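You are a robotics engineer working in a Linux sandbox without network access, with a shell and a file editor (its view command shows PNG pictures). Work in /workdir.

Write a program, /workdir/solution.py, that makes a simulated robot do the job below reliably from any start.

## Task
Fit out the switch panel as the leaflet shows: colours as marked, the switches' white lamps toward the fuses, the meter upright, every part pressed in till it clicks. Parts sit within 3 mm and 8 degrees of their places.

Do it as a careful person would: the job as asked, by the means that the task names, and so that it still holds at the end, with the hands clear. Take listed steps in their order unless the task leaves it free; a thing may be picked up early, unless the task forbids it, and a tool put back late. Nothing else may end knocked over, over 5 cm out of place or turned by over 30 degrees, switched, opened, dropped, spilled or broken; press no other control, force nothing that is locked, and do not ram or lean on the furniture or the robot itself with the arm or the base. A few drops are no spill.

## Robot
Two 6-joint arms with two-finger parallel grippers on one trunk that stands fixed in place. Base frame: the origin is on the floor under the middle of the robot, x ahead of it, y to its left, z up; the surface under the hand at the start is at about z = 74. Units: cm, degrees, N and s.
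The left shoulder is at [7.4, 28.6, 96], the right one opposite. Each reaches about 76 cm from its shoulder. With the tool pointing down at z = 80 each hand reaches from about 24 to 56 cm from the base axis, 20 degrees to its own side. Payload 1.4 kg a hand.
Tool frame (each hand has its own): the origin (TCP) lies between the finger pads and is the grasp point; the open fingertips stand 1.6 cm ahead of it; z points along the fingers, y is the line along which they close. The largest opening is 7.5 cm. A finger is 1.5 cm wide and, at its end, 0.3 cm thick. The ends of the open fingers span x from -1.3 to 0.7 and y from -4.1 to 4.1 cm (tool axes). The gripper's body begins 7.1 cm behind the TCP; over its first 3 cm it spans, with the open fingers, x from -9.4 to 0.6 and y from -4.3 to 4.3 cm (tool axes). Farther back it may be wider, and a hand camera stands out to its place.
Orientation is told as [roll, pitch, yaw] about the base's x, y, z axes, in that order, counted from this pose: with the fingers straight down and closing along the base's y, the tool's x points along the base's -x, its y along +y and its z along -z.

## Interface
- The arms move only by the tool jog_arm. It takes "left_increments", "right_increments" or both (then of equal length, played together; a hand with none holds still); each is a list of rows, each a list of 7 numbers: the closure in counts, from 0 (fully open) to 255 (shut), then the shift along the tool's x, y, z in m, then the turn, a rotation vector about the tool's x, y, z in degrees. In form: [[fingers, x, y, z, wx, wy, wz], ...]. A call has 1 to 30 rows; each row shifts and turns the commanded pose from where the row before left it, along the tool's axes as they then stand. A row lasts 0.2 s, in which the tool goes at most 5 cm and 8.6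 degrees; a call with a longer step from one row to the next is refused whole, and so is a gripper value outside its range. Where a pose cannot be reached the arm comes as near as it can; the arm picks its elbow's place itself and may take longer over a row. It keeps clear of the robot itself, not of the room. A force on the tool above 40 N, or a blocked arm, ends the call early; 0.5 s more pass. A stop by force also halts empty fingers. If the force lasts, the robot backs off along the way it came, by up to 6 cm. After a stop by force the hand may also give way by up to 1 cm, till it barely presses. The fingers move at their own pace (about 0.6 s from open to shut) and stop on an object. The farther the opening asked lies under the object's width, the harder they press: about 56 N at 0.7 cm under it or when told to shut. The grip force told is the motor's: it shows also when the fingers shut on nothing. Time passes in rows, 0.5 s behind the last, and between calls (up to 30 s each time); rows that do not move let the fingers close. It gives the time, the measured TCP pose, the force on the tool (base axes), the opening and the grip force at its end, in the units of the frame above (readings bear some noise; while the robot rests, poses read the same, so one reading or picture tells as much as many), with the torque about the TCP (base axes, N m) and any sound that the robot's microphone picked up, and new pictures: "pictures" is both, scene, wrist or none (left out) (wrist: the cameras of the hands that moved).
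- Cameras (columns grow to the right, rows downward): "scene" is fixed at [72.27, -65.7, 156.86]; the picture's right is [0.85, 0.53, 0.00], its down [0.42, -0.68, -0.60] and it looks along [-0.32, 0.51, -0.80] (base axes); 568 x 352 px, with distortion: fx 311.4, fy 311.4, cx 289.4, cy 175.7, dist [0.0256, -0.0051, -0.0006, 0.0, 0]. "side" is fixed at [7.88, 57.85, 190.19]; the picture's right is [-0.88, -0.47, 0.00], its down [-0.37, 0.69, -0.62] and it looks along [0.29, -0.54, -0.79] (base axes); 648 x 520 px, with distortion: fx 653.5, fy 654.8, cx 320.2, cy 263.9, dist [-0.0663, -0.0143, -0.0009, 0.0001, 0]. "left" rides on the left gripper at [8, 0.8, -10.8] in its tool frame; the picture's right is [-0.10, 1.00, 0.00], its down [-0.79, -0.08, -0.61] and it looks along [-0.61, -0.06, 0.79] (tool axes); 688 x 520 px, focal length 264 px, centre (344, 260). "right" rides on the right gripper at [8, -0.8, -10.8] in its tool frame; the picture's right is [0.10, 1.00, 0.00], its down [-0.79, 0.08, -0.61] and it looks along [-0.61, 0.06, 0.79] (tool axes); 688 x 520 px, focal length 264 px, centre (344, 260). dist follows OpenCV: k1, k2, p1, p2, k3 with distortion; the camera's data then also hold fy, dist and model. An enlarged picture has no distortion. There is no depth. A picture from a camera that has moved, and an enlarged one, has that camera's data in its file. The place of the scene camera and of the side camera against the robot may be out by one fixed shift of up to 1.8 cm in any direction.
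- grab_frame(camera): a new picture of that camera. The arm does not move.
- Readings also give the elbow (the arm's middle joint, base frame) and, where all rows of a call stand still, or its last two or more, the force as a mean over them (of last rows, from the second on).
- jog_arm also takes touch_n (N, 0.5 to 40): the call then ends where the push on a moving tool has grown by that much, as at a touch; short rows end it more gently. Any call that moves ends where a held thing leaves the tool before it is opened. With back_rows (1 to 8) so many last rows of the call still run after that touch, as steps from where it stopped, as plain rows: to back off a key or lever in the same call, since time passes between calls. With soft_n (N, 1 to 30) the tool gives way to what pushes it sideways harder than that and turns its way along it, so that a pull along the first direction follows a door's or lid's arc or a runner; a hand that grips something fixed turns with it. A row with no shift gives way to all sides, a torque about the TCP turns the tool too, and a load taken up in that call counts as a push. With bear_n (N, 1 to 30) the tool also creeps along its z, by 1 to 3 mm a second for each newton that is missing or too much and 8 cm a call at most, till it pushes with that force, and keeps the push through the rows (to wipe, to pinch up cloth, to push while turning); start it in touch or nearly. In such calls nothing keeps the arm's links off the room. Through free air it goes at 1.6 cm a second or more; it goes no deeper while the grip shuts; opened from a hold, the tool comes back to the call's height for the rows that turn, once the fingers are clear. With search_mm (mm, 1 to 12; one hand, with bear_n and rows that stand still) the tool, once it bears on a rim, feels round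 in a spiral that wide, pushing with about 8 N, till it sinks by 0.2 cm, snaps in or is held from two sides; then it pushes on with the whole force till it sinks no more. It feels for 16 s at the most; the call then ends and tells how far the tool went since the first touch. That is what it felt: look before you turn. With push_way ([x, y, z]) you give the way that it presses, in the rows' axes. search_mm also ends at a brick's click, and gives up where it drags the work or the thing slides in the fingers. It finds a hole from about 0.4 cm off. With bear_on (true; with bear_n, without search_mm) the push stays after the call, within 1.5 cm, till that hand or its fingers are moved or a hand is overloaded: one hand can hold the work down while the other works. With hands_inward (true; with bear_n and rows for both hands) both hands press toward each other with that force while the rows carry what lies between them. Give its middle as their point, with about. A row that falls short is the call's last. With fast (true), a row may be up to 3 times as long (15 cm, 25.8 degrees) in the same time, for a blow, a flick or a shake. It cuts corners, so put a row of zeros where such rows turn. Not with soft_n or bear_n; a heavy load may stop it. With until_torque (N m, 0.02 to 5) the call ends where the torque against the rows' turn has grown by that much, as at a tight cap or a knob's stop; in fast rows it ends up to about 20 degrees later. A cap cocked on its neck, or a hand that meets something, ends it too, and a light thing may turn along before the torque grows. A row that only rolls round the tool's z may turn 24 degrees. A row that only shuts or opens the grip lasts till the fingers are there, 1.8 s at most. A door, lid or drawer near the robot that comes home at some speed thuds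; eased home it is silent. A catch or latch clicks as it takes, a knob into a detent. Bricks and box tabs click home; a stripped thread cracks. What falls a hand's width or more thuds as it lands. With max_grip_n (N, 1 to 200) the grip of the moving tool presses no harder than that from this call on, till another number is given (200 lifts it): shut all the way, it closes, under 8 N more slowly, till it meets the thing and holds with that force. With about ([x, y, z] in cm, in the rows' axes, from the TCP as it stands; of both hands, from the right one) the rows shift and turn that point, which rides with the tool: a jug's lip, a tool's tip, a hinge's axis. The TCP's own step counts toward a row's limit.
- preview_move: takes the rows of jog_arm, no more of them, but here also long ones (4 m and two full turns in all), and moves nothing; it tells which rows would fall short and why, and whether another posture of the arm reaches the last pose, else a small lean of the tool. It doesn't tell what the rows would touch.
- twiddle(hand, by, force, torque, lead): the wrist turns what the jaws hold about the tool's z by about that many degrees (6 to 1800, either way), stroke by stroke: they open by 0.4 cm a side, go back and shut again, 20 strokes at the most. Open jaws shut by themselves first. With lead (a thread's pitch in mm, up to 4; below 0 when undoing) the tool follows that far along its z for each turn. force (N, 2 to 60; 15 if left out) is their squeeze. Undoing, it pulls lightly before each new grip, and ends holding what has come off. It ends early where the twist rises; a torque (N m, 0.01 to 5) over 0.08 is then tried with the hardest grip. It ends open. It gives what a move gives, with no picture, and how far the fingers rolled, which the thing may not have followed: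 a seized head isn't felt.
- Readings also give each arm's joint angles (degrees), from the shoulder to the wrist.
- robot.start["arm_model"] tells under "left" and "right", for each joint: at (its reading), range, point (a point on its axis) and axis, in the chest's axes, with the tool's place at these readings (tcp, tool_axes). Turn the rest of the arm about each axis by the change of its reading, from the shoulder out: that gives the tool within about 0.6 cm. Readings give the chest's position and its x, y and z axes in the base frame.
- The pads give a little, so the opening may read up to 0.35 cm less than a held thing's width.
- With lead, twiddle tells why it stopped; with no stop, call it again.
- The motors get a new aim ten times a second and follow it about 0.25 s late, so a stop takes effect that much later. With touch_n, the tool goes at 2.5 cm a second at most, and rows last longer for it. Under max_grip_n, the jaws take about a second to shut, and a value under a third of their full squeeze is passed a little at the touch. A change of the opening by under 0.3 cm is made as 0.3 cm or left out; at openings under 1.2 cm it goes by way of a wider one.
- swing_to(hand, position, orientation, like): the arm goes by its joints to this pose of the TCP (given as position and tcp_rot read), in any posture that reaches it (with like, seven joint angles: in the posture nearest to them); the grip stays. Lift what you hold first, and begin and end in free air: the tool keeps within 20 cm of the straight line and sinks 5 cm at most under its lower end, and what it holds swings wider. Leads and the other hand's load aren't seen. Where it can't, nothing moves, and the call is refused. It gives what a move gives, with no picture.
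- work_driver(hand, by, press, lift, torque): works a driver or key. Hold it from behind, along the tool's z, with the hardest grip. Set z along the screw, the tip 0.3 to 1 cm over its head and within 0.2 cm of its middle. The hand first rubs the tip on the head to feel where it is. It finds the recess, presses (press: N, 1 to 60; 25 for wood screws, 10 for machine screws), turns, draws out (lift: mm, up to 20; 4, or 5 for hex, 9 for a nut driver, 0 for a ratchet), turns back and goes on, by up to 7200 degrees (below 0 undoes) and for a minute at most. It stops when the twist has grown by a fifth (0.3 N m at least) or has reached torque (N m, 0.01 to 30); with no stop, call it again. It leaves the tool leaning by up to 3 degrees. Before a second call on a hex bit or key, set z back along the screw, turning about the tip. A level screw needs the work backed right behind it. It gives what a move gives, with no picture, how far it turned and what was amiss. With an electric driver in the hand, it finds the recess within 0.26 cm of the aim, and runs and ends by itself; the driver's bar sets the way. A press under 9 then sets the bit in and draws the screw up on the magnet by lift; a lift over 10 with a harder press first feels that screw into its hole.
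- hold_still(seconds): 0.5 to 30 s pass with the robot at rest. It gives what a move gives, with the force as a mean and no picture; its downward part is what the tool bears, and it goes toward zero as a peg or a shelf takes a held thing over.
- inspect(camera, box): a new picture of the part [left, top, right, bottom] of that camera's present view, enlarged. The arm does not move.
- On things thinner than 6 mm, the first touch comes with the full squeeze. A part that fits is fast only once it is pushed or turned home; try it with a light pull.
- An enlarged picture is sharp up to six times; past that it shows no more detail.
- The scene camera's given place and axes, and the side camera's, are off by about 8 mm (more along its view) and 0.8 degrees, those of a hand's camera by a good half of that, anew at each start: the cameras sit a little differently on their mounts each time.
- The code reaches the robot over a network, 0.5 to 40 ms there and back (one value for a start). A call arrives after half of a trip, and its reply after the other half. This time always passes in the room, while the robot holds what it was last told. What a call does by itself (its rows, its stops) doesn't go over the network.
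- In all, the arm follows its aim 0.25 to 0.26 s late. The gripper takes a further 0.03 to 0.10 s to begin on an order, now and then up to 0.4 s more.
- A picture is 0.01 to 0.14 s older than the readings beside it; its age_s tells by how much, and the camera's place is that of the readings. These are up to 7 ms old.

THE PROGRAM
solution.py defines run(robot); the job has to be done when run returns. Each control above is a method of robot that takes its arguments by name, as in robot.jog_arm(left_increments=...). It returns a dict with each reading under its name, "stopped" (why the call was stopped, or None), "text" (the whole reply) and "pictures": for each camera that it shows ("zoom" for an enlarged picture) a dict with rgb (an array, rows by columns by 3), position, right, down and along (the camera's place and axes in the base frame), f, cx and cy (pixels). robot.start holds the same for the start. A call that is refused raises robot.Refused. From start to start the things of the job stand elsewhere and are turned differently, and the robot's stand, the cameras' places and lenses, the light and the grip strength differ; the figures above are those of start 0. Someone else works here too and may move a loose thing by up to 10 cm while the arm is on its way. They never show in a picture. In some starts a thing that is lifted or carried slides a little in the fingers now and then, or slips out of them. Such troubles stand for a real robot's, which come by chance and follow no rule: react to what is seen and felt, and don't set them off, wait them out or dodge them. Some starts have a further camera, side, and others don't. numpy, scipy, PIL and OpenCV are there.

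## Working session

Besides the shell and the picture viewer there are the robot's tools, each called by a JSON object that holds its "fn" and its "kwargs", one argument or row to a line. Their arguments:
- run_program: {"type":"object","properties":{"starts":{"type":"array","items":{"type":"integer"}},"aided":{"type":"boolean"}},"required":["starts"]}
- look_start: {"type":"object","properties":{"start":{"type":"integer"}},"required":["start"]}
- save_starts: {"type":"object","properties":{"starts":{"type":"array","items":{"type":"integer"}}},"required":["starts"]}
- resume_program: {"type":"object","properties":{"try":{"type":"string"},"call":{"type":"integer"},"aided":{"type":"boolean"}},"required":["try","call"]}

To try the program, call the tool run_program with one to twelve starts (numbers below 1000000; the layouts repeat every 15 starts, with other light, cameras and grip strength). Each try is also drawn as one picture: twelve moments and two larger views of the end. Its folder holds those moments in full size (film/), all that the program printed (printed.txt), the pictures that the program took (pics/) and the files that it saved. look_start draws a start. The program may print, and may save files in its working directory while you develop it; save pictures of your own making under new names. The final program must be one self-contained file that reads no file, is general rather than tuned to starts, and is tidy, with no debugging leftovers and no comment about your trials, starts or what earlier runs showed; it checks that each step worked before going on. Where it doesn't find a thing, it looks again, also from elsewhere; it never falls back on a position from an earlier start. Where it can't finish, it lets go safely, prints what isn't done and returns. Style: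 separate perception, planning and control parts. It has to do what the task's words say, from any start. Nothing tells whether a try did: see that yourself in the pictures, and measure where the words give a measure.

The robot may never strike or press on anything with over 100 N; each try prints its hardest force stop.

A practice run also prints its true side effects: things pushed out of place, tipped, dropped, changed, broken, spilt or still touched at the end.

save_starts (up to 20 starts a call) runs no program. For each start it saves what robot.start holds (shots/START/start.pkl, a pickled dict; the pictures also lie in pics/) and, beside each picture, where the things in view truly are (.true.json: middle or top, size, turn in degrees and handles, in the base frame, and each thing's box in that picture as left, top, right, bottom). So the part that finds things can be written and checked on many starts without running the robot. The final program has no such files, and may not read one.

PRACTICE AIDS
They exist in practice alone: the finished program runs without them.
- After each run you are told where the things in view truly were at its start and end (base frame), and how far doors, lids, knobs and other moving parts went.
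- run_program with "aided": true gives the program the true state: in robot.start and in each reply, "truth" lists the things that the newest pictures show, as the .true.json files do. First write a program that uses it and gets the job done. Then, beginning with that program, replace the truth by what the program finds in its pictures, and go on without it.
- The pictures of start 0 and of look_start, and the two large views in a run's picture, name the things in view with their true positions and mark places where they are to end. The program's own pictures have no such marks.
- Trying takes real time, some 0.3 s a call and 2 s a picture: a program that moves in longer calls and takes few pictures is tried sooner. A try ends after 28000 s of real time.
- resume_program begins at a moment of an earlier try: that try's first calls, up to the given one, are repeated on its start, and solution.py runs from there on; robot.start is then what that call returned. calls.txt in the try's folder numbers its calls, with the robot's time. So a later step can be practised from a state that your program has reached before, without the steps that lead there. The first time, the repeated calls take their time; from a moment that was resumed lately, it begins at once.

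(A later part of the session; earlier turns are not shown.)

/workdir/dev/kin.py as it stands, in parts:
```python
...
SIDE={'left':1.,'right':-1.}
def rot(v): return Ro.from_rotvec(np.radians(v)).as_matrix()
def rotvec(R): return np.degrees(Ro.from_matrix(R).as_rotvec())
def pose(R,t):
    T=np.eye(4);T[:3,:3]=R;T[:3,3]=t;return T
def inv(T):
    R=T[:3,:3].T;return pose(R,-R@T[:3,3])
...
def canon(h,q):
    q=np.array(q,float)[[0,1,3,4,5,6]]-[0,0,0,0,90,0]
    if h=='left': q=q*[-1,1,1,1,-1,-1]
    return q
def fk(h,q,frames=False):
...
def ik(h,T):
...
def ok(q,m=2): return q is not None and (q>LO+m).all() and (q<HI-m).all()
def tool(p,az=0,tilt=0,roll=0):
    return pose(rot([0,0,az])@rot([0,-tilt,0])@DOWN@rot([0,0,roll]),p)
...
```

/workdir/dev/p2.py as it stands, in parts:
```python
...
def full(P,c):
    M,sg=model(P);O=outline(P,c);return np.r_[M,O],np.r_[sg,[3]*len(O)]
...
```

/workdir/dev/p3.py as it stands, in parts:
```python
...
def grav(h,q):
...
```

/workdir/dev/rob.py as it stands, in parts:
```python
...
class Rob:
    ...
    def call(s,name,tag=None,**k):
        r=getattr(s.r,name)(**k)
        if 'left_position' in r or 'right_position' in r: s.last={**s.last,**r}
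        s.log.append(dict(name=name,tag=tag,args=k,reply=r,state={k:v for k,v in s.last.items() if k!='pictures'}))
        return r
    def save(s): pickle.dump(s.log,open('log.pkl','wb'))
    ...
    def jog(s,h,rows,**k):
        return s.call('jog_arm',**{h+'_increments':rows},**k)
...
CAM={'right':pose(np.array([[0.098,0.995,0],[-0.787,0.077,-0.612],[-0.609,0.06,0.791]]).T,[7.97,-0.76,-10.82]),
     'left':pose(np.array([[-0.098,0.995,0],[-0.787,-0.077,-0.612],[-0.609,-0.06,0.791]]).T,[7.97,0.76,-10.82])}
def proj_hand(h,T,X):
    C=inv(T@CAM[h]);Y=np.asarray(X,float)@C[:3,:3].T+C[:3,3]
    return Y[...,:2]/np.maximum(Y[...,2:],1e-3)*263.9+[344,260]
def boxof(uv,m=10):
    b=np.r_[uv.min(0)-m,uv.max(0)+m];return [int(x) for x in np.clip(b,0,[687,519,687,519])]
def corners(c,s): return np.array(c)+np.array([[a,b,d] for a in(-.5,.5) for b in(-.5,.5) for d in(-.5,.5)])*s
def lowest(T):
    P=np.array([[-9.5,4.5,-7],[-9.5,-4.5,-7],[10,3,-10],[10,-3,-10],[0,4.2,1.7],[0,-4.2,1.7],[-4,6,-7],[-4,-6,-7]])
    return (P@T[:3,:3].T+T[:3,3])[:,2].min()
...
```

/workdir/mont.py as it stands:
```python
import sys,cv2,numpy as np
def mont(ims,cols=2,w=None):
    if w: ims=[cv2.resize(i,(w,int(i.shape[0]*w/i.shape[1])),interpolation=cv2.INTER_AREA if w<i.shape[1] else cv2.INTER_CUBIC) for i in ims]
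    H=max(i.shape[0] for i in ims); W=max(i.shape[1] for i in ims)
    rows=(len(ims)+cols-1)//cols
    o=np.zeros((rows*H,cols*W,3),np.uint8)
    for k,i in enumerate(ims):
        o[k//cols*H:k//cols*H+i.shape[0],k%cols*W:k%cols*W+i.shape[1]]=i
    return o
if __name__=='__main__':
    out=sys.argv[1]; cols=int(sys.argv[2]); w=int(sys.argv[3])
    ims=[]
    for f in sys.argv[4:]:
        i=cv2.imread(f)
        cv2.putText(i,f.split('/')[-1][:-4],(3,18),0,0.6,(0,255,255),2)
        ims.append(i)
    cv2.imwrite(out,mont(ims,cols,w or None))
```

```bash
cd /workdir; cat > dev/p4.py <<'E'
from p3 import *
for h in('left','right'):
    d=[x for x in D if x[0]==h];Q=[];qp=None
    for _,qc,s,Cr,Ct,err in d:
        Ct=Ct.copy();Ct[:3,3]=(Ct[:3,3]-[48.5,-10,78])*1.0033+[48.5,-10,77.8]
        q=canon(h,s[h+'_joint angles']);Q.append((q,Cr,Ct,grav(h,q),qc))
    def f(x):
        o=[]
        for q,Cr,Ct,tau,qc in Q:
            dq=x[:6]+x[18:24]*tau
            M=pose(rot(x[12:15]),x[15:18])@fk(h,q+dq)@inv(fk(h,q))@Cr@pose(rot(x[6:9]),x[9:12])
            e=inv(M)@Ct;o+=[*(rotvec(e[:3,:3])*.3),*e[:3,3]]
        return np.r_[o,x*np.r_[[.02]*6,[.1]*6,[.3]*3,.1,.1,.3,[.1]*6]]
    r=least_squares(f,np.zeros(24),loss='cauchy',f_scale=.1);x=r.x;print(x.reshape(-1,6))
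    qp=Q[0][0]
    for q,Cr,Ct,tau,qc in Q:
        Tt=inv(pose(rot(x[12:15]),x[15:18]))@Ct@inv(pose(rot(x[6:9]),x[9:12]))@inv(Cr)@fk(h,q)
        print(q.round(0),ik(h,Tt)-q-x[:6]-x[18:24]*tau,''.join('+' if a>0 else '-' for a in q-qp),tau[3:]);qp=q
E
cd dev; python3 p4.py
```

```text
[[-0.25  0.57  0.12  3.76 -0.44  0.41]
 [-0.11  0.05  0.06 -0.05 -0.28  0.09]
 [ 0.29 -1.2  -0.01  3.49  0.31 -0.7 ]
 [ 0.    0.03  0.02  0.34  0.43  0.3 ]]
[-32.  22.  85.  41.  12.  39.] [ 0.09 -0.01 -0.09  0.04 -0.05 -0.04] ------ [ 1.02 -0.09 -0.01]
[-18.  35.  69.  68.  38.  76.] [-0.08  0.01 -0.04  0.02 -0.16 -0.04] ++-+++ [ 0.33 -0.38  0.  ]
[-33.  36.  65.  67.  42.  -5.] [ 0.23  0.02 -0.13  0.34 -0.05  0.23] -+--+- [ 0.39 -0.46  0.04]
[-31.  38.  55.  77.  17. -76.] [-0.13 -0.14  0.17 -0.15 -0.   -0.02] ++-+-- [ 0.41 -0.26  0.02]
[-10.  19. 113.  44.  42. -69.] [-0.01  0.16 -0.17  0.34  0.08  0.1 ] +-+-++ [ 0.19 -0.52  0.02]
[-49.  14.  97.  30.   1. -52.] [ 0.09  0.07  0.11 -0.11  0.2  -0.02] -----+ [ 1.21 -0.05  0.03]
[-44.   0. 118.  20. -12.   5.] [-0.16  0.07 -0.08  0.08  0.24 -0.09] +-+--+ [ 1.22  0.11 -0.01]
[-25.  24.  90.  47.  19. -32.] [-0.12 -0.17  0.07 -0.06 -0.1   0.1 ] ++-++- [ 0.63 -0.25  0.03]
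[-22.  31.  70.  75.  14. -51.] [-0.07  0.01 -0.25 -0.09  0.09  0.01] ++-+-- [ 0.19 -0.22  0.01]
[-25.  25. 104.  12.  21.  70.] [ 0.27  0.02  0.09 -0.07  0.11  0.02] --+-++ [ 1.21 -0.15 -0.03]
[-20. -16. 134.  18.  24. -48.] [-0.16  0.01 -0.16  0.05  0.    0.09] +-+++- [ 1.25 -0.24  0.05]
[-47.  34.  60.  64. -12. -35.] [ 0.17  0.07 -0.1   0.01  0.23 -0.2 ] -+-+-+ [0.75 0.1  0.  ]
[-10.  24. 101.  53.  43. -70.] [-0.04  0.04 -0.07  0.19 -0.    0.09] +-+-+- [ 0.15 -0.52  0.02]
[-41.  49.  36.  68.  15. -51.] [ 0.18 -0.93  1.99 -1.12  0.06  0.06] -+-+-+ [ 0.85 -0.21  0.03]
[-29.  32.  70.  68.  19. -80.] [-0.15  0.    0.16 -0.09 -0.13  0.02] +-+-+- [ 0.42 -0.28  0.02]
[-26.  19. 120. -12.  17.  67.] [-0.04  0.05  0.   -0.04  0.22 -0.05] +-+--+ [ 1.49 -0.09 -0.04]
[-49.  17.  99.  23.  -5. -98.] [ 0.03 -0.02  0.21 -0.26  0.06  0.12] ---+-- [ 1.28 -0.    0.04]
[-28.  34.  74.  62.  23.  32.] [-0.07 -0.06  0.02 -0.02 -0.06 -0.02] ++-+++ [ 0.37 -0.24  0.02]
[-18.  58.  27.  78.  32.  -4.] [-0.07 -3.02 11.3  -3.58  0.05  0.02] ++-++- [ 0.54 -0.36  0.03]
[-20.  46.  66.  84.  37.  92.] [ 0.29 -0.03  0.33 -0.47 -0.08 -0.02] --++++ [-0.37 -0.35  0.02]
[-16.  55.  43.  65.  42.  84.] [-0.   -1.02  1.91 -0.87  0.08  0.13] ++--+- [ 0.59 -0.4  -0.02]
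[-36.  25.  83.  39.   2.  56.] [ 0.23  0.11 -1.29 -0.01  0.33  0.14] --+--- [ 1.06  0.02 -0.03]
[-51.  37.  60.  49.  -5. -59.] [ 0.15 -0.07  0.27 -0.33  0.05  0.11] -+-+-- [1.08 0.01 0.03]
[-26.  19. 105.  30.  34.  16.] [-0.08  0.16 -0.15  0.17  0.06 -0.  ] +-+-++ [ 0.81 -0.33  0.02]
[[-0.27 -0.37 -0.08  0.96 -0.88  1.1 ]
 [ 0.36  0.    0.14 -0.39 -0.18  0.52]
 [-0.12 -0.15  0.02  0.6  -0.39 -0.35]
 [-0.    0.03 -0.    0.46 -0.07  0.4 ]]
[48. 35. 80. 47. 25. 65.] [-0.04 -0.02  0.03  0.   -0.01 -0.03] ------ [ 0.62 -0.23 -0.01]
[  6.  30.  78.  73. -25. -86.] [ 0.13  0.17 -0.09  0.17  0.06  0.01] ---+-- [ 0.1   0.24 -0.  ]
[ 33. -19. 133.  38.  10. -69.] [-0.12 -0.07  0.02 -0.05 -0.2  -0.07] +-+-++ [ 0.92 -0.16  0.03]
[36. 31. 74. 65.  7. 19.] [-0.12 -0.08  0.04  0.03  0.1  -0.01] ++-+-+ [ 0.36 -0.06  0.  ]
[ 33.  16. 103.  45.  -2.  -5.] [ 0.21  0.1  -0.14  0.25  0.25  0.1 ] --+--- [ 0.54  0.02 -0.  ]
[ 16. -19. 129.  38. -10. -53.] [ 0.15  0.01 -0.05 -0.01  0.03  0.06] --+--- [1.01 0.06 0.02]
[  9.  11.  97.  33. -10. -62.] [ 0.16 -0.12  0.05 -0.07 -0.15  0.15] -+--+- [1.19 0.05 0.03]
[-13.  26.  85.  72. -40.  83.] [ 0.08  0.01  0.01 -0.1  -0.1  -0.21] -+-+-+ [ 0.02  0.5  -0.  ]
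[ -5.  34.  84.  69. -44. -23.] [-0.22  0.03 -0.07  0.12  0.05 -0.06] ++---- [-0.14  0.46 -0.04]
[ 39.  16. 102.  39.  10.  76.] [-0.03  0.1  -0.07  0.03 -0.06 -0.02] +-+-++ [ 0.8  -0.05 -0.02]
[56. 35. 80. 70. 35. 65.] [ 0.02 -0.08  0.2  -0.24  0.04  0.21] ++-++- [-0.07 -0.35  0.02]
[  3.   5.  97.  64. -20. -78.] [ 0.02 -0.02  0.05  0.02 -0.04 -0.  ] --+--- [0.53 0.18 0.01]
[  5.   3. 120.  16. -20. -72.] [-0.26  0.01 -0.06  0.06 -0.06 -0.05] +-+-++ [1.25 0.14 0.04]
[  4.  42.  57.  75. -40.  15.] [ 0.08 -0.02  0.13  0.   -0.05 -0.2 ] -+-+-+ [ 0.23  0.46 -0.04]
[ 14.  12. 113.  24. -16. -82.] [-0.19  0.07 -0.13  0.12 -0.09  0.09] +-+-+- [1.03 0.11 0.03]
[  2.  29.  64.  81. -26. -71.] [ 0.08 -0.08  0.02  0.04 -0.   -0.07] -+-+-+ [ 0.27  0.24 -0.  ]
[ -1.  37.  66.  72. -39.  -3.] [ 0.14 -0.02 -0.1   0.21 -0.02 -0.26] -++--+ [ 0.2   0.43 -0.04]
[27. 37. 66. 78.  2. 52.] [-0.02  0.08 -0.16  0.08  0.01  0.01] ++-+++ [0.02 0.03 0.  ]
[  1.   6. 113.  52.  -7.  -1.] [ 0.13  0.12 -0.13  0.15 -0.08  0.04] --+--- [ 0.33  0.08 -0.01]
[  2. -18. 125.  41. -17. -11.] [-0.22  0.04 -0.03 -0.04 -0.05  0.12] +-+--- [ 0.96  0.17 -0.01]
[ 12.  -5. 135.  17. -27. -20.] [-0.31 -0.03 -0.09  0.07  0.01 -0.05] +++--- [ 0.99  0.25 -0.01]
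[ 13.  37.  66.  77. -20.  -9.] [-0.21 -0.34  0.38 -0.42 -0.01 -0.1 ] ++-+++ [ 0.05  0.23 -0.02]
[  9.  19.  78.  74.  -7. -10.] [ 0.09  0.05  0.04  0.03 -0.27 -0.02] --+-+- [ 0.31  0.07 -0.01]
[ 38.  -2. 115.  31.  13.  86.] [ 0.    0.02  0.02 -0.13 -0.01 -0.14] +-+-++ [ 1.13 -0.07 -0.04]
```

```bash
cd /workdir; cat >> dev/rob.py <<'E'
def _jq(s,h,qs,**k):
    if not hasattr(s,'cmd'): s.cmd={}
    Ts=[fk(h,q) for q in qs]
    rows=s.rows(h,Ts,s.cmd[h])
    for i in range(0,len(rows),30): r=s.jog(h,rows[i:i+30],**k)
    s.cmd[h]=Ts[-1];return r
def _abs(s,h,T):
    if not hasattr(s,'cmd'): s.cmd={}
    r=s.swing(h,T);s.cmd[h]=T;return r
def _go(s,h,q1,step=3,**k):
    q0=ik(h,s.cmd[h]);n=1
    while True:
        qs=[q0+(q1-q0)*i/n for i in range(1,n+1)]
        A=np.array(s.rows(h,[fk(h,q) for q in qs],s.cmd[h]))
        if np.linalg.norm(A[:,1:4],axis=1).max()<step/100 and np.linalg.norm(A[:,4:],axis=1).max()<8: break
        n+=1
    return s.jq(h,qs,**k)
Rob.jq=_jq;Rob.abs=_abs;Rob.go=_go
def _qq(s,h): return ik(h,s.T(h))
Rob.qq=_qq
E
cat > solution.py <<'E'
import sys,time; sys.path.insert(0,'/workdir/dev')
from rob import *
def run(robot):
    R=Rob(robot);t0=time.time();h='right'
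    R.abs('left',tool([28,45,103]))
    T=tool([48,-14,88],25,20);q0=ik(h,T);print(q0)
    R.abs(h,T);print(R.q(h)-q0)
    out=[]
    seq=np.r_[np.arange(1,11),np.arange(9,-11,-1),np.arange(-9,1)]*.35
    for j in range(6):
        for a in seq:
            q=q0.copy();q[j]+=a;R.jq(h,[q]);out.append((j,q,R.q(h),R.qq(h)))
    pickle.dump(out,open('ramp.pkl','wb'))
    print(time.time()-t0)
E
```

```text
(no output)
```

{"fn": "run_program", "kwargs": {
  "starts": [0,2]
}}

```text
start 0: the program ran to its end; ended at 176 s after 242 calls; force stops 0; side effects: none; picture: runs/006_start0/film.png
truly, at the start (base frame, cm): yellow panel switch middle [40.3, 19.5, 75.2], turned -166.0 degrees; orange panel fuse middle [60.8, -14.7, 74.2], turned 112.0 degrees; blue panel switch middle [34.3, -2.0, 75.2], turned 66.0 degrees; red panel fuse middle [66.6, -45.4, 74.2], turned 127.0 degrees; green panel switch middle [49.9, 25.4, 75.2], turned 95.0 degrees; blue panel fuse middle [47.5, -31.6, 74.2], turned 180.0 degrees; red panel switch middle [63.3, 0.7, 75.2], turned -47.0 degrees; yellow panel fuse middle [29.2, -27.2, 74.2], turned -131.0 degrees; volt meter middle [36.2, -38.8, 75.4], turned 109.0 degrees; round power outlet middle [46.8, -46.1, 75.5], turned -113.0 degrees; master key middle [53.5, -32.0, 74.9], turned -1.0 degrees; fuse cover middle [65.6, 18.2, 75.2], turned -97.0 degrees; switch panel middle [48.5, -10.0, 76.4], turned -90.0 degrees; fuse block middle [57.5, -36.2, 74.8], turned -90.0 degrees
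truly, at the end (base frame, cm): yellow panel switch middle [40.3, 19.5, 75.2], turned -166.0 degrees; orange panel fuse middle [60.8, -14.7, 74.2], turned 112.0 degrees; blue panel switch middle [34.3, -2.0, 75.2], turned 66.0 degrees; red panel fuse middle [66.6, -45.4, 74.2], turned 127.0 degrees; green panel switch middle [49.9, 25.4, 75.2], turned 95.0 degrees; blue panel fuse middle [47.5, -31.6, 74.2], turned 180.0 degrees; red panel switch middle [63.3, 0.7, 75.2], turned -47.0 degrees; yellow panel fuse middle [29.2, -27.2, 74.2], turned -131.0 degrees; volt meter middle [36.2, -38.8, 75.4], turned 109.0 degrees; round power outlet middle [46.8, -46.1, 75.5], turned -113.0 degrees; master key middle [53.5, -32.0, 74.9], turned -1.0 degrees; fuse cover middle [65.6, 18.2, 75.2], turned -97.0 degrees; switch panel middle [48.5, -10.0, 76.4], turned -90.0 degrees; fuse block middle [57.5, -36.2, 74.8], turned -90.0 degrees; panel leaflet middle [80.9, -11.7, 87.3], turned -93.0 degrees
[20.71 33.01 84.63 42.41 -1.47 -4.04]
[-0.01 -0.51  0.97  0.29  0.37  0.44]
90.07538414001465

start 2: the program ran to its end; ended at 182 s after 242 calls; force stops 0; side effects: none; picture: runs/006_start2/film.png
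truly, at the start (base frame, cm): yellow panel switch middle [56.7, 5.5, 75.2], turned -40.0 degrees; orange panel fuse middle [48.7, -61.4, 74.2], turned -22.0 degrees; blue panel switch middle [48.2, 4.8, 75.2], turned 83.0 degrees; red panel fuse middle [28.9, -30.5, 74.2], turned 55.0 degrees; green panel switch middle [65.3, -11.8, 75.2], turned 14.0 degrees; blue panel fuse middle [67.0, -17.6, 74.2], turned -96.0 degrees; red panel switch middle [55.2, 18.1, 75.2], turned -148.0 degrees; yellow panel fuse middle [34.0, -41.6, 74.2], turned 137.0 degrees; volt meter middle [40.0, -56.1, 75.4], turned 45.0 degrees; round power outlet middle [48.5, -38.7, 75.5], turned -19.0 degrees; master key middle [62.1, -25.3, 74.9], turned 123.0 degrees; fuse cover middle [63.2, 0.7, 75.2], turned -98.0 degrees; switch panel middle [48.5, -15.0, 76.4], turned -90.0 degrees; fuse block middle [57.5, -41.2, 74.8], turned -90.0 degrees
truly, at the end (base frame, cm): yellow panel switch middle [56.7, 5.5, 75.2], turned -40.0 degrees; orange panel fuse middle [48.7, -61.4, 74.2], turned -22.0 degrees; blue panel switch middle [48.2, 4.8, 75.2], turned 83.0 degrees; red panel fuse middle [28.9, -30.5, 74.2], turned 55.0 degrees; green panel switch middle [65.3, -11.8, 75.2], turned 14.0 degrees; blue panel fuse middle [67.0, -17.6, 74.2], turned -96.0 degrees; red panel switch middle [55.2, 18.1, 75.2], turned -148.0 degrees; yellow panel fuse middle [34.0, -41.6, 74.2], turned 137.0 degrees; volt meter middle [40.0, -56.1, 75.4], turned 45.0 degrees; round power outlet middle [48.5, -38.7, 75.5], turned -19.0 degrees; master key middle [62.1, -25.3, 74.9], turned 123.0 degrees; fuse cover middle [63.2, 0.7, 75.2], turned -98.0 degrees; switch panel middle [48.5, -15.0, 76.4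], turned -90.0 degrees; fuse block middle [57.5, -41.2, 74.8], turned -90.0 degrees; panel leaflet middle [80.0, -17.4, 87.3], turned -88.0 degrees
[20.71 33.01 84.63 42.41 -1.47 -4.04]
[-0.31 -0.51  0.37  0.59  0.37  0.34]
95.20277976989746
```

```bash
cd /workdir; ls -l --time-style=full-iso runs/006_start*/ramp.pkl runs/006_start*/solution.py; python3 -c "import matplotlib; print(matplotlib.__version__)"; cat > dev/plot.py <<'E'
import numpy as np,cv2
def plot(series,W=420,H=300,title='',xl=None,yl=None):
    im=np.full((H,W,3),255,np.uint8)
    X=np.concatenate([s[0] for s in series]);Y=np.concatenate([s[1] for s in series])
    xl=xl or (X.min(),X.max()+1e-9);yl=yl or (Y.min(),Y.max()+1e-9)
    P=lambda x,y:(int(35+(x-xl[0])/(xl[1]-xl[0])*(W-45)),int(H-20-(y-yl[0])/(yl[1]-yl[0])*(H-40)))
    for lim,ax in((xl,0),(yl,1)):
        st=10**np.floor(np.log10((lim[1]-lim[0])/3));st*=[1,2,5][np.searchsorted([9,18],(lim[1]-lim[0])/st)]
        for v in np.arange(np.ceil(lim[0]/st)*st,lim[1]+1e-9,st):
            a,b=(P(v,yl[0]),P(v,yl[1])) if ax==0 else (P(xl[0],v),P(xl[1],v))
            cv2.line(im,a,b,(220,220,220));cv2.putText(im,'%g'%round(v,4),(a[0]-8,H-6) if ax==0 else (1,a[1]+4),0,.35,(0,0,0))
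    cols=[(200,0,0),(0,0,220),(0,150,0),(0,140,220),(160,0,160),(120,120,0)]
    for k,(x,y) in enumerate(series):
        pts=[P(a,b) for a,b in zip(x,y)]
        cv2.polylines(im,[np.array(pts)],False,cols[k%6],1,cv2.LINE_AA)
        for p in pts: cv2.circle(im,p,2,cols[k%6],-1)
    cv2.putText(im,title,(40,14),0,.45,(0,0,0));return im
E
python3 - <<'E'
import sys; sys.path.insert(0,'/workdir/dev')
from plot import *
from mont import mont
import pickle
O=[pickle.load(open(f'runs/006_start{s}/ramp.pkl','rb')) for s in(0,2)]
ims=[]
for j in range(6):
    ser=[]
    for o in O:
        d=[x for x in o if x[0]==j];q0=d[-1][1][j]
        ser.append((np.array([x[1][j]-q0 for x in d]),np.array([x[2][j]-q0 for x in d])))
    ims.append(plot(ser,title=f'joint {j}',xl=(-3.6,3.6),yl=(-3.6,3.6),H=380))
cv2.imwrite('v/a.png',mont(ims,3))
E
```

```text
-rw-r--r-- 1 agent agent 57482 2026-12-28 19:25:45.507800846 +0000 runs/006_start0/ramp.pkl
-rw-r--r-- 1 agent agent   519 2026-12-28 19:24:14.854497129 +0000 runs/006_start0/solution.py
-rw-r--r-- 1 agent agent 57482 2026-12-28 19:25:52.190277823 +0000 runs/006_start2/ramp.pkl
-rw-r--r-- 1 agent agent   519 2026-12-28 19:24:16.441953585 +0000 runs/006_start2/solution.pyTraceback (most recent call last):
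  File "<string>", line 1, in <module>
    import matplotlib; print(matplotlib.__version__)
    ^^^^^^^^^^^^^^^^^
ModuleNotFoundError: No module named 'matplotlib'
```

View /workdir/v/a.png

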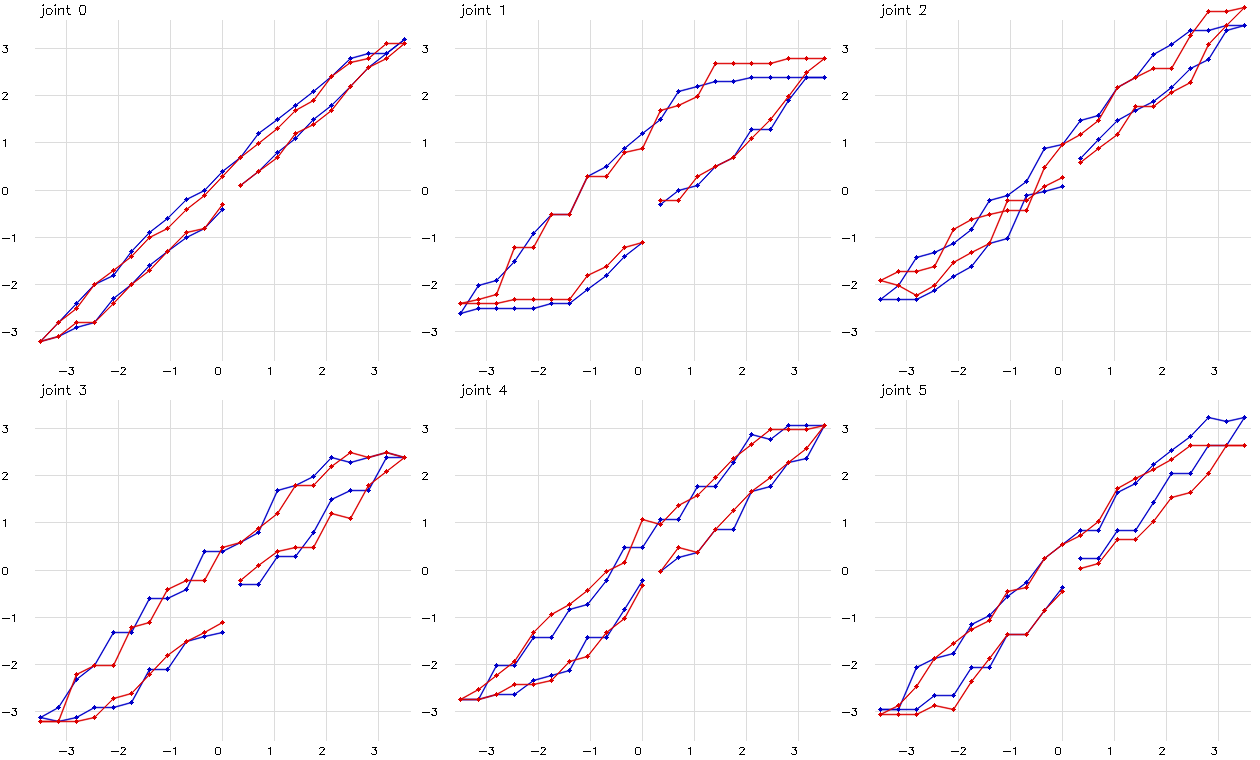

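```bash
cd /workdir; cat > dev/p5.py <<'E'
from p3 import *
out={}
def true(h,q,x): return fk(h,q+x[:6]+np.array([0,.03,.03,.45,.45,.45])*grav(h,q))
Q={}
for h in('left','right'):
    Q[h]=[]
    for hh,qc,s,Cr,Ct,err in D:
        if hh!=h: continue
        Ct=Ct.copy();Ct[:3,3]=(Ct[:3,3]-[48.5,-10,78])*1.0033+[48.5,-10,77.8]
        q=canon(h,s[h+'_joint angles']);Q[h].append((q,Cr,Ct,inv(fk(h,q))@Cr))
def f(X):
    o=[]
    for k,h in enumerate(Q):
        x=X[12*k:12*k+12]
        for q,Cr,Ct,rel in Q[h]:
            Ct=Ct.copy();Ct[1,3]+=X[24]
            M=true(h,q,x)@rel@pose(rot(x[6:9]),x[9:12])
            e=inv(M)@Ct;o+=[*(rotvec(e[:3,:3])*.3),*e[:3,3]]
    return np.r_[o,X*.01]
r=least_squares(f,np.zeros(25),loss='cauchy',f_scale=.1);print(r.x[:24].reshape(-1,6),r.x[24])
e=r.fun[:-25].reshape(-1,6);print(e[:24].round(2));print(e[24:].std(0))
pickle.dump(r.x,open('calx0.pkl','wb'))
E
cd dev; python3 p5.py; cd ..
cat > solution.py <<'E'
import sys,time; sys.path.insert(0,'/workdir/dev')
from rob import *
def look(R,h,c,size,tag):
    uv=proj_hand(h,R.T(h),corners(c,size))
    R.call('inspect',tag=tag,camera=h,box=boxof(uv,5))
def view(h,c,dist,el,az,rng):
    d=np.array([np.cos(np.radians(az))*np.cos(np.radians(el)),np.sin(np.radians(az))*np.cos(np.radians(el)),-np.sin(np.radians(el))])
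    best=None
    for i in range(1500):
        ray=np.array([rng.uniform(-.5,.5),rng.uniform(-.6,-.12),1]);ray=CAM[h][:3,:3]@(ray/np.linalg.norm(ray))
        v=np.cross(ray,d);R0=rot(v/np.linalg.norm(v)*np.degrees(np.arccos(ray@d)))
        Rt=rot(d*rng.uniform(-180,180))@R0
        T=pose(Rt,np.array(c)-d*dist-Rt@CAM[h][:3,3]);q=ik(h,T)
        if not ok(q,6) or q[2]<25 or lowest(T)<81.5 or T[0,3]>63: continue
        s=np.abs(q[4:]).sum()
        if best is None or s<best[0]: best=(s,q)
    return best and best[1]
def safe(R,h,q):
    q0=ik(h,R.cmd[h])
    if min(lowest(fk(h,q0+(q-q0)*a)) for a in np.linspace(0,1,12))<81:
        R.go(h,ik(h,tool([36,28*SIDE[h],98])))
    R.go(h,q);R.call('hold_still',seconds=.5)
def run(robot):
    R=Rob(robot);rng=np.random.default_rng(0)
    R.abs('left',tool([30,35,100]));R.abs('right',tool([30,-35,100]))
    for h in SIDE:
        for g in (0,128,255,0):
            R.grip[h]=g;r=R.jog(h,[[g,0,0,0,0,0,0]]*4,pictures='wrist');R.log[-1]['tag']=('own',h,g);print(r[h+'_opening'])
            R.call('inspect',tag=('ownzoom',h,g),camera=h,box=[250,180,440,320])
    parts=[('right','fuse',[47.5,-31.6,74.2],4),('right','fuse',[29.2,-27.2,74.2],4),('right','key',[53.5,-32,74.9],5),('right','meter',[36.2,-38.8,75.4],6),('right','outlet',[46.8,-46.1,75.5],5),
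      ('left','switch',[40.3,19.5,75.2],6),('left','switch',[49.9,25.4,75.2],6),('left','cover',[65.6,18.2,75.2],[6,17,4]),('right','block',[57.5,-36.2,74.8],[6,19,3])]
    for h,n,c,size in parts:
        for el,az in((88,0),(65,0),(45,0),(45,60),(45,-60),(30,20),(50,110),(50,-110),(70,180)):
            q=view(h,c,24,el,az,rng)
            if q is None: print('no',n,el,az);continue
            safe(R,h,q);look(R,h,c,size,(n,h,c,el,az))
        R.go(h,ik(h,tool([30,35*SIDE[h],100])))
    R.save()
E
```

```text
[[ 0.54  2.98 -3.84  4.68 -1.04  0.49]
 [-0.15 -0.59  0.77  0.15 -0.33  0.01]
 [-0.32  0.17 -0.79  0.93 -0.83  0.54]
 [ 0.3  -0.28  0.47 -0.27 -0.25  0.73]] 0.2792194273972224
[[-0.05  0.02  0.02 -0.01 -0.09 -0.  ]
 [ 0.06 -0.01 -0.03  0.13  0.44  0.23]
 [ 0.14  0.12 -0.01  0.    0.3  -0.21]
 [-0.04  0.    0.01 -0.22  0.05 -0.14]
 [ 0.12  0.12  0.01 -0.01 -0.12  0.02]
 [ 0.08 -0.06  0.01  0.8  -0.24  0.08]
 [-0.14 -0.13 -0.03  0.08 -0.88 -0.01]
 [-0.04 -0.04  0.06  0.01 -0.04 -0.03]
 [-0.1  -0.05 -0.05 -0.28  0.11 -0.07]
 [-0.11  0.03 -0.   -0.05 -0.03 -0.1 ]
 [ 0.11 -0.2  -0.01  0.68 -0.55  0.22]
 [-0.06  0.05 -0.1   0.22  0.03  0.25]
 [ 0.07  0.09  0.03 -0.11 -0.19 -0.07]
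 [ 0.    0.03  0.02 -0.03  0.38  0.11]
 [-0.05  0.05  0.05 -0.05 -0.06  0.04]
 [-0.26 -0.04  0.02 -0.15 -0.02  0.07]
 [ 0.08 -0.11  0.03  0.71  0.27  0.37]
 [ 0.05  0.06  0.03 -0.04  0.25 -0.02]
 [ 1.25  0.37 -0.62  0.05 -0.83  0.36]
 [ 0.11  0.17 -0.08  0.11  0.45 -0.26]
 [-0.07 -0.06 -0.01  0.55  0.67  0.3 ]
 [-0.29  0.26  0.24  0.55  0.17 -0.06]
 [-0.04 -0.06  0.01  0.36  0.12  0.26]
 [ 0.1  -0.08 -0.06 -0.02 -0.13 -0.07]]
[0.05 0.05 0.03 0.09 0.1  0.07]
```

{"fn": "run_program", "kwargs": {
  "starts": [0]
}}

```text
start 0: the program crashed; ended at 111 s after 98 calls; force stops 0; side effects: none; picture: runs/007_start0/film.png
truly, at the start (base frame, cm): yellow panel switch middle [40.3, 19.5, 75.2], turned -166.0 degrees; orange panel fuse middle [60.8, -14.7, 74.2], turned 112.0 degrees; blue panel switch middle [34.3, -2.0, 75.2], turned 66.0 degrees; red panel fuse middle [66.6, -45.4, 74.2], turned 127.0 degrees; green panel switch middle [49.9, 25.4, 75.2], turned 95.0 degrees; blue panel fuse middle [47.5, -31.6, 74.2], turned 180.0 degrees; red panel switch middle [63.3, 0.7, 75.2], turned -47.0 degrees; yellow panel fuse middle [29.2, -27.2, 74.2], turned -131.0 degrees; volt meter middle [36.2, -38.8, 75.4], turned 109.0 degrees; round power outlet middle [46.8, -46.1, 75.5], turned -113.0 degrees; master key middle [53.5, -32.0, 74.9], turned -1.0 degrees; fuse cover middle [65.6, 18.2, 75.2], turned -97.0 degrees; switch panel middle [48.5, -10.0, 76.4], turned -90.0 degrees; fuse block middle [57.5, -36.2, 74.8], turned -90.0 degrees
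truly, at the end (base frame, cm): yellow panel switch middle [40.3, 19.5, 75.2], turned -166.0 degrees; orange panel fuse middle [60.8, -14.7, 74.2], turned 112.0 degrees; blue panel switch middle [34.3, -2.0, 75.2], turned 66.0 degrees; red panel fuse middle [66.6, -45.4, 74.2], turned 127.0 degrees; green panel switch middle [49.9, 25.4, 75.2], turned 95.0 degrees; blue panel fuse middle [47.5, -31.6, 74.2], turned 180.0 degrees; red panel switch middle [63.3, 0.7, 75.2], turned -47.0 degrees; yellow panel fuse middle [29.2, -27.2, 74.2], turned -131.0 degrees; volt meter middle [36.2, -38.8, 75.4], turned 109.0 degrees; round power outlet middle [46.8, -46.1, 75.5], turned -113.0 degrees; master key middle [53.5, -32.0, 74.9], turned -1.0 degrees; fuse cover middle [65.6, 18.2, 75.2], turned -97.0 degrees; fuse block middle [57.5, -36.2, 74.8], turned -90.0 degrees; switch panel middle [48.5, -10.0, 76.4], turned -90.0 degrees; panel leaflet middle [80.9, -11.7, 87.3], turned -93.0 degrees
7.5
3.7
0.0
7.47
7.5
3.7
0.0
7.5
solution.py:11: RuntimeWarning: invalid value encountered in arccos
  v=np.cross(ray,d);R0=rot(v/np.linalg.norm(v)*np.degrees(np.arccos(ray@d)))
Traceback (most recent call last):
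  File "solution.py", line 36, in run
    safe(R,h,q);look(R,h,c,size,(n,h,c,el,az))
                ~~~~^^^^^^^^^^^^^^^^^^^^^^^^^^
  File "solution.py", line 5, in look
    R.call('inspect',tag=tag,camera=h,box=boxof(uv,5))
    ~~~~~~^^^^^^^^^^^^^^^^^^^^^^^^^^^^^^^^^^^^^^^^^^^^
  File "/workdir/dev/rob.py", line 10, in call
    r=getattr(s.r,name)(**k)
Refused: the box must be [left, top, right, bottom]
```

```bash
cd /workdir; tail -5 runs/007_start0/calls.txt; python3 mont.py v/a.png 6 275 $(ls runs/007_start0/pics/*zoom.png); python3 - <<'E'
import json,glob
for f in sorted(glob.glob('/workdir/runs/007_start0/pics/*zoom.json'))[-3:]: print(open(f).read())
E
```

```text
93 103.5 s jog_arm
94 104.6 s hold_still
95 104.6 s inspect
96 109.7 s jog_arm
97 110.7 s hold_still
{"position": [48.03, -24.63, 88.52], "right": [0.78, 0.4439, -0.4411], "down": [0.5809, -0.2516, 0.7742], "along": [0.2327, -0.86, -0.454], "f": 726.2, "cx": -21.9, "cy": 577.8, "age_s": 0.042}
{"position": [23.76, -30.22, 88.03], "right": [0.7393, 0.5551, -0.3811], "down": [0.3642, 0.1465, 0.9197], "along": [0.5664, -0.8188, -0.0939], "f": 1259.1, "cx": -953.1, "cy": 362.6, "age_s": 0.036}
{"position": [34.75, -52.95, 95.9], "right": [-0.6268, 0.7364, -0.2547], "down": [0.4747, 0.62, 0.6246], "along": [0.6179, 0.2706, -0.7382], "f": 1759.5, "cx": -129.3, "cy": -200.0, "age_s": 0.03}
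```

View /workdir/v/a.png

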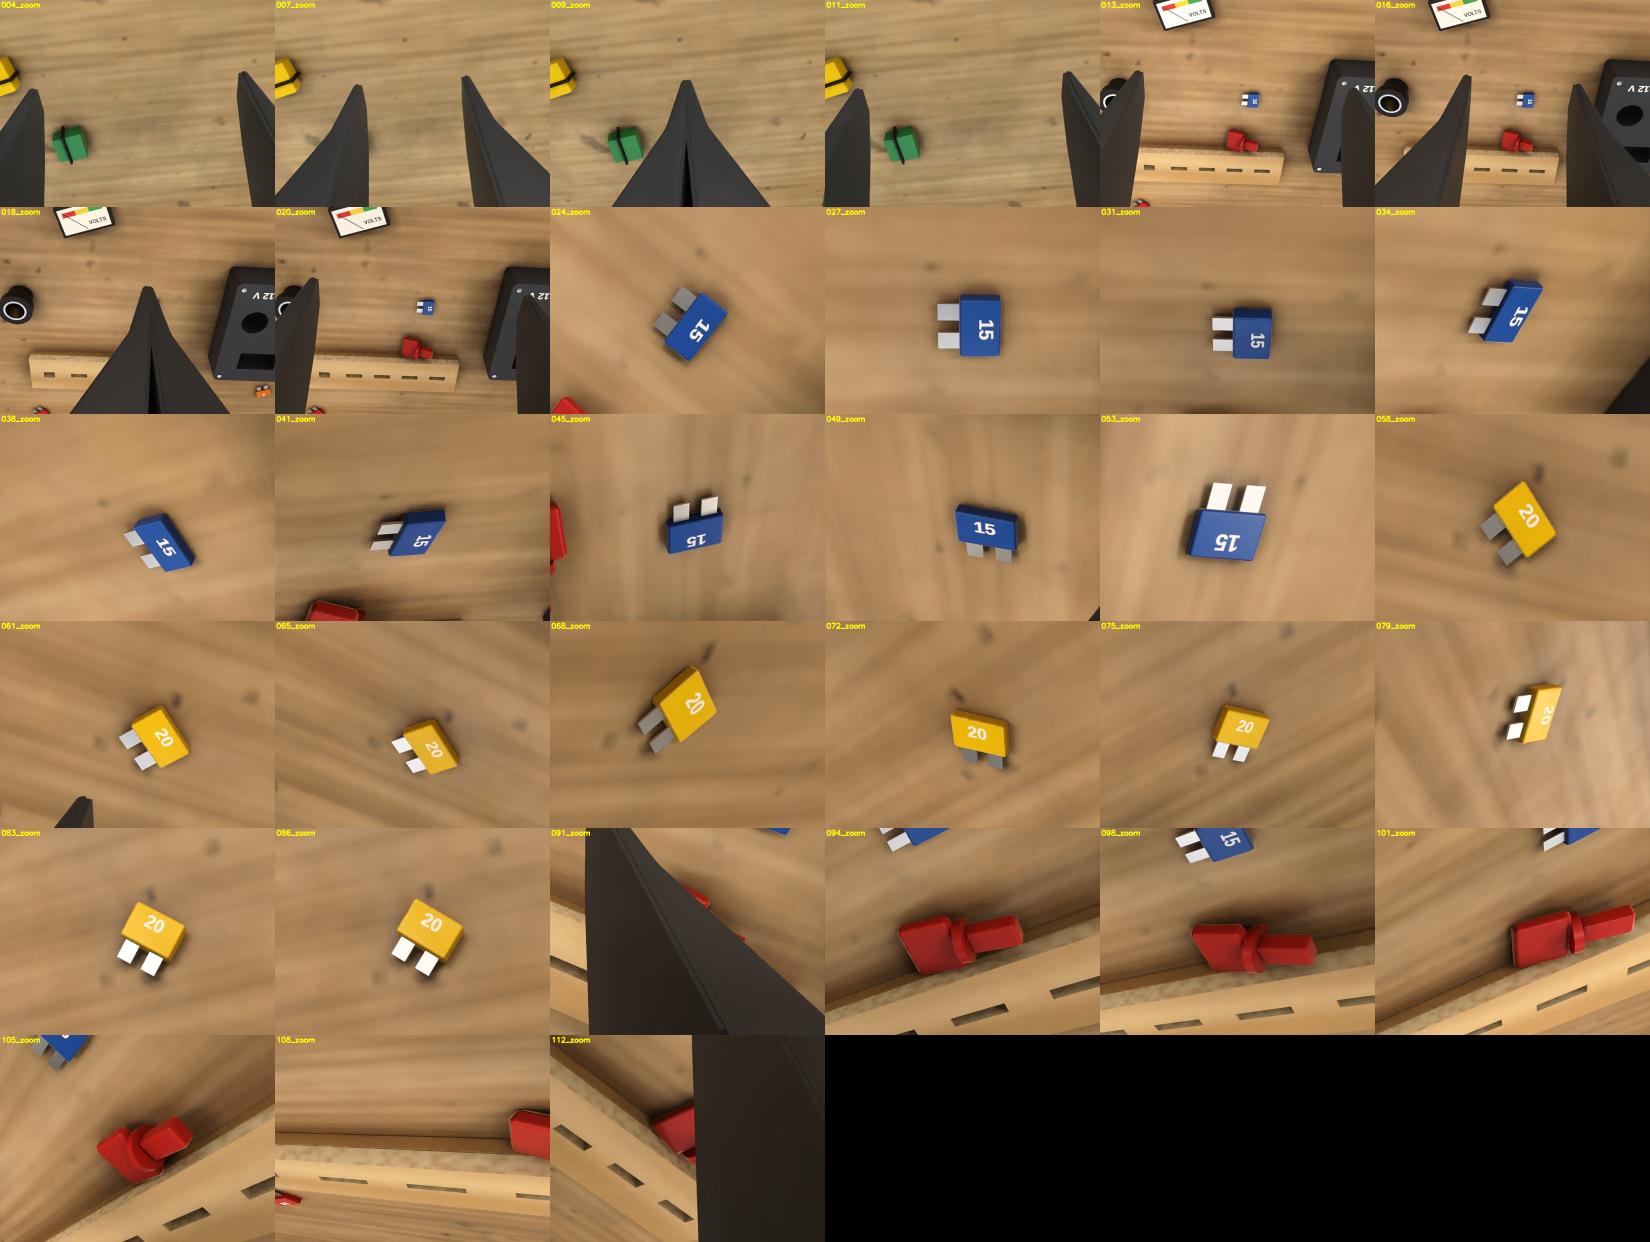

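{"fn": "run_program", "kwargs": {
  "starts": [0]
}}

```text
start 0: the program ran to its end; ended at 323 s after 261 calls; force stops 0; side effects: none; picture: runs/008_start0/film.png
truly, at the start (base frame, cm): yellow panel switch middle [40.3, 19.5, 75.2], turned -166.0 degrees; orange panel fuse middle [60.8, -14.7, 74.2], turned 112.0 degrees; blue panel switch middle [34.3, -2.0, 75.2], turned 66.0 degrees; red panel fuse middle [66.6, -45.4, 74.2], turned 127.0 degrees; green panel switch middle [49.9, 25.4, 75.2], turned 95.0 degrees; blue panel fuse middle [47.5, -31.6, 74.2], turned 180.0 degrees; red panel switch middle [63.3, 0.7, 75.2], turned -47.0 degrees; yellow panel fuse middle [29.2, -27.2, 74.2], turned -131.0 degrees; volt meter middle [36.2, -38.8, 75.4], turned 109.0 degrees; round power outlet middle [46.8, -46.1, 75.5], turned -113.0 degrees; master key middle [53.5, -32.0, 74.9], turned -1.0 degrees; fuse cover middle [65.6, 18.2, 75.2], turned -97.0 degrees; switch panel middle [48.5, -10.0, 76.4], turned -90.0 degrees; fuse block middle [57.5, -36.2, 74.8], turned -90.0 degrees
truly, at the end (base frame, cm): yellow panel switch middle [40.3, 19.5, 75.2], turned -166.0 degrees; orange panel fuse middle [60.8, -14.7, 74.2], turned 112.0 degrees; blue panel switch middle [34.3, -2.0, 75.2], turned 66.0 degrees; red panel fuse middle [66.6, -45.4, 74.2], turned 127.0 degrees; green panel switch middle [49.9, 25.4, 75.2], turned 95.0 degrees; blue panel fuse middle [47.5, -31.6, 74.2], turned 180.0 degrees; red panel switch middle [63.3, 0.7, 75.2], turned -47.0 degrees; yellow panel fuse middle [29.2, -27.2, 74.2], turned -131.0 degrees; volt meter middle [36.2, -38.8, 75.4], turned 109.0 degrees; round power outlet middle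 [46.8, -46.1, 75.5], turned -113.0 degrees; master key middle [53.5, -32.0, 74.9], turned -1.0 degrees; fuse cover middle [65.6, 18.2, 75.2], turned -97.0 degrees; fuse block middle [57.5, -36.2, 74.8], turned -90.0 degrees; switch panel middle [48.5, -10.0, 76.4], turned -90.0 degrees
7.5
3.7
0.0
7.47
7.5
3.7
0.0
7.5
OFF right [ 16.   5. 130.  45.  -1.  -1.] [ 32. -22. 156.  26.   2.  -0.] [ -7.15  12.26 -11.42   8.72  -1.31  -0.66] None ["right hand out of reach, approached as far as the arm can: row 3 (row 3: the arm would meet the robot's body; short by 1.0 cm and 4.0 degrees)"]
refused it found no way there; nothing moved
OFF right [ 29.   7. 132.  31.  14.  56.] [-49. -31. 168.  20. -45. -25.] [ 29.95  14.68 -14.06   4.33  22.97  31.07] None ["right hand out of reach, approached as far as the arm can: row 7 (row 7: the arm would meet the robot's body; short by 1.1 cm and 4.0 degrees)"]
refused it found no way there; nothing moved
OFF right [-32.  27. 102.  34.   1.  -1.] [-33.  60.  46.  68. -11. -47.] [ 0.38 -1.95  2.64 -1.71  0.39  0.2 ] None []
OFF left [-25.  15. 129.  -2. -14. -11.] [ -8.  68.  30.  81.  -6. -92.] [-0.25 -2.17  2.49 -2.86 -0.79  0.6 ] None []
no cover 50 110
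no cover 50 -110
no cover 70 180
no block 50 110
no block 70 180
```

```bash
cd /workdir; cat > dev/show8.py <<'E'
import sys,pickle,cv2; sys.path.insert(0,'/workdir')
from mont import mont
log=pickle.load(open('/workdir/runs/008_start0/log.pkl','rb'))
ims=[]
for n in sys.argv[1:]:
    L=[l for l in log if l['name']=='inspect' and l['tag'][0]==n]
    for i,l in enumerate(L):
        if n=='switch' and i not in(0,1,3,5,9,11,14,16): continue
        if n in('key',) and i not in (0,2,3,5): continue
        if n in('meter','outlet') and i not in(0,2,3,5): continue
        if n=='cover' and i not in (0,2,3,5): continue
        im=l['reply']['pictures']['zoom']['rgb'][:,:,::-1].copy()
        if n!='cover': im=im[50:470,90:600].copy()
        else: im=cv2.resize(im,(510,385))
        cv2.putText(im,f'{n} {i}',(3,18),0,.6,(0,255,255),2);ims.append(im)
cv2.imwrite('/workdir/v/a.png',mont(ims,4,400))
E
python3 dev/show8.py switch key meter outlet cover
```

```text
(no output)
```

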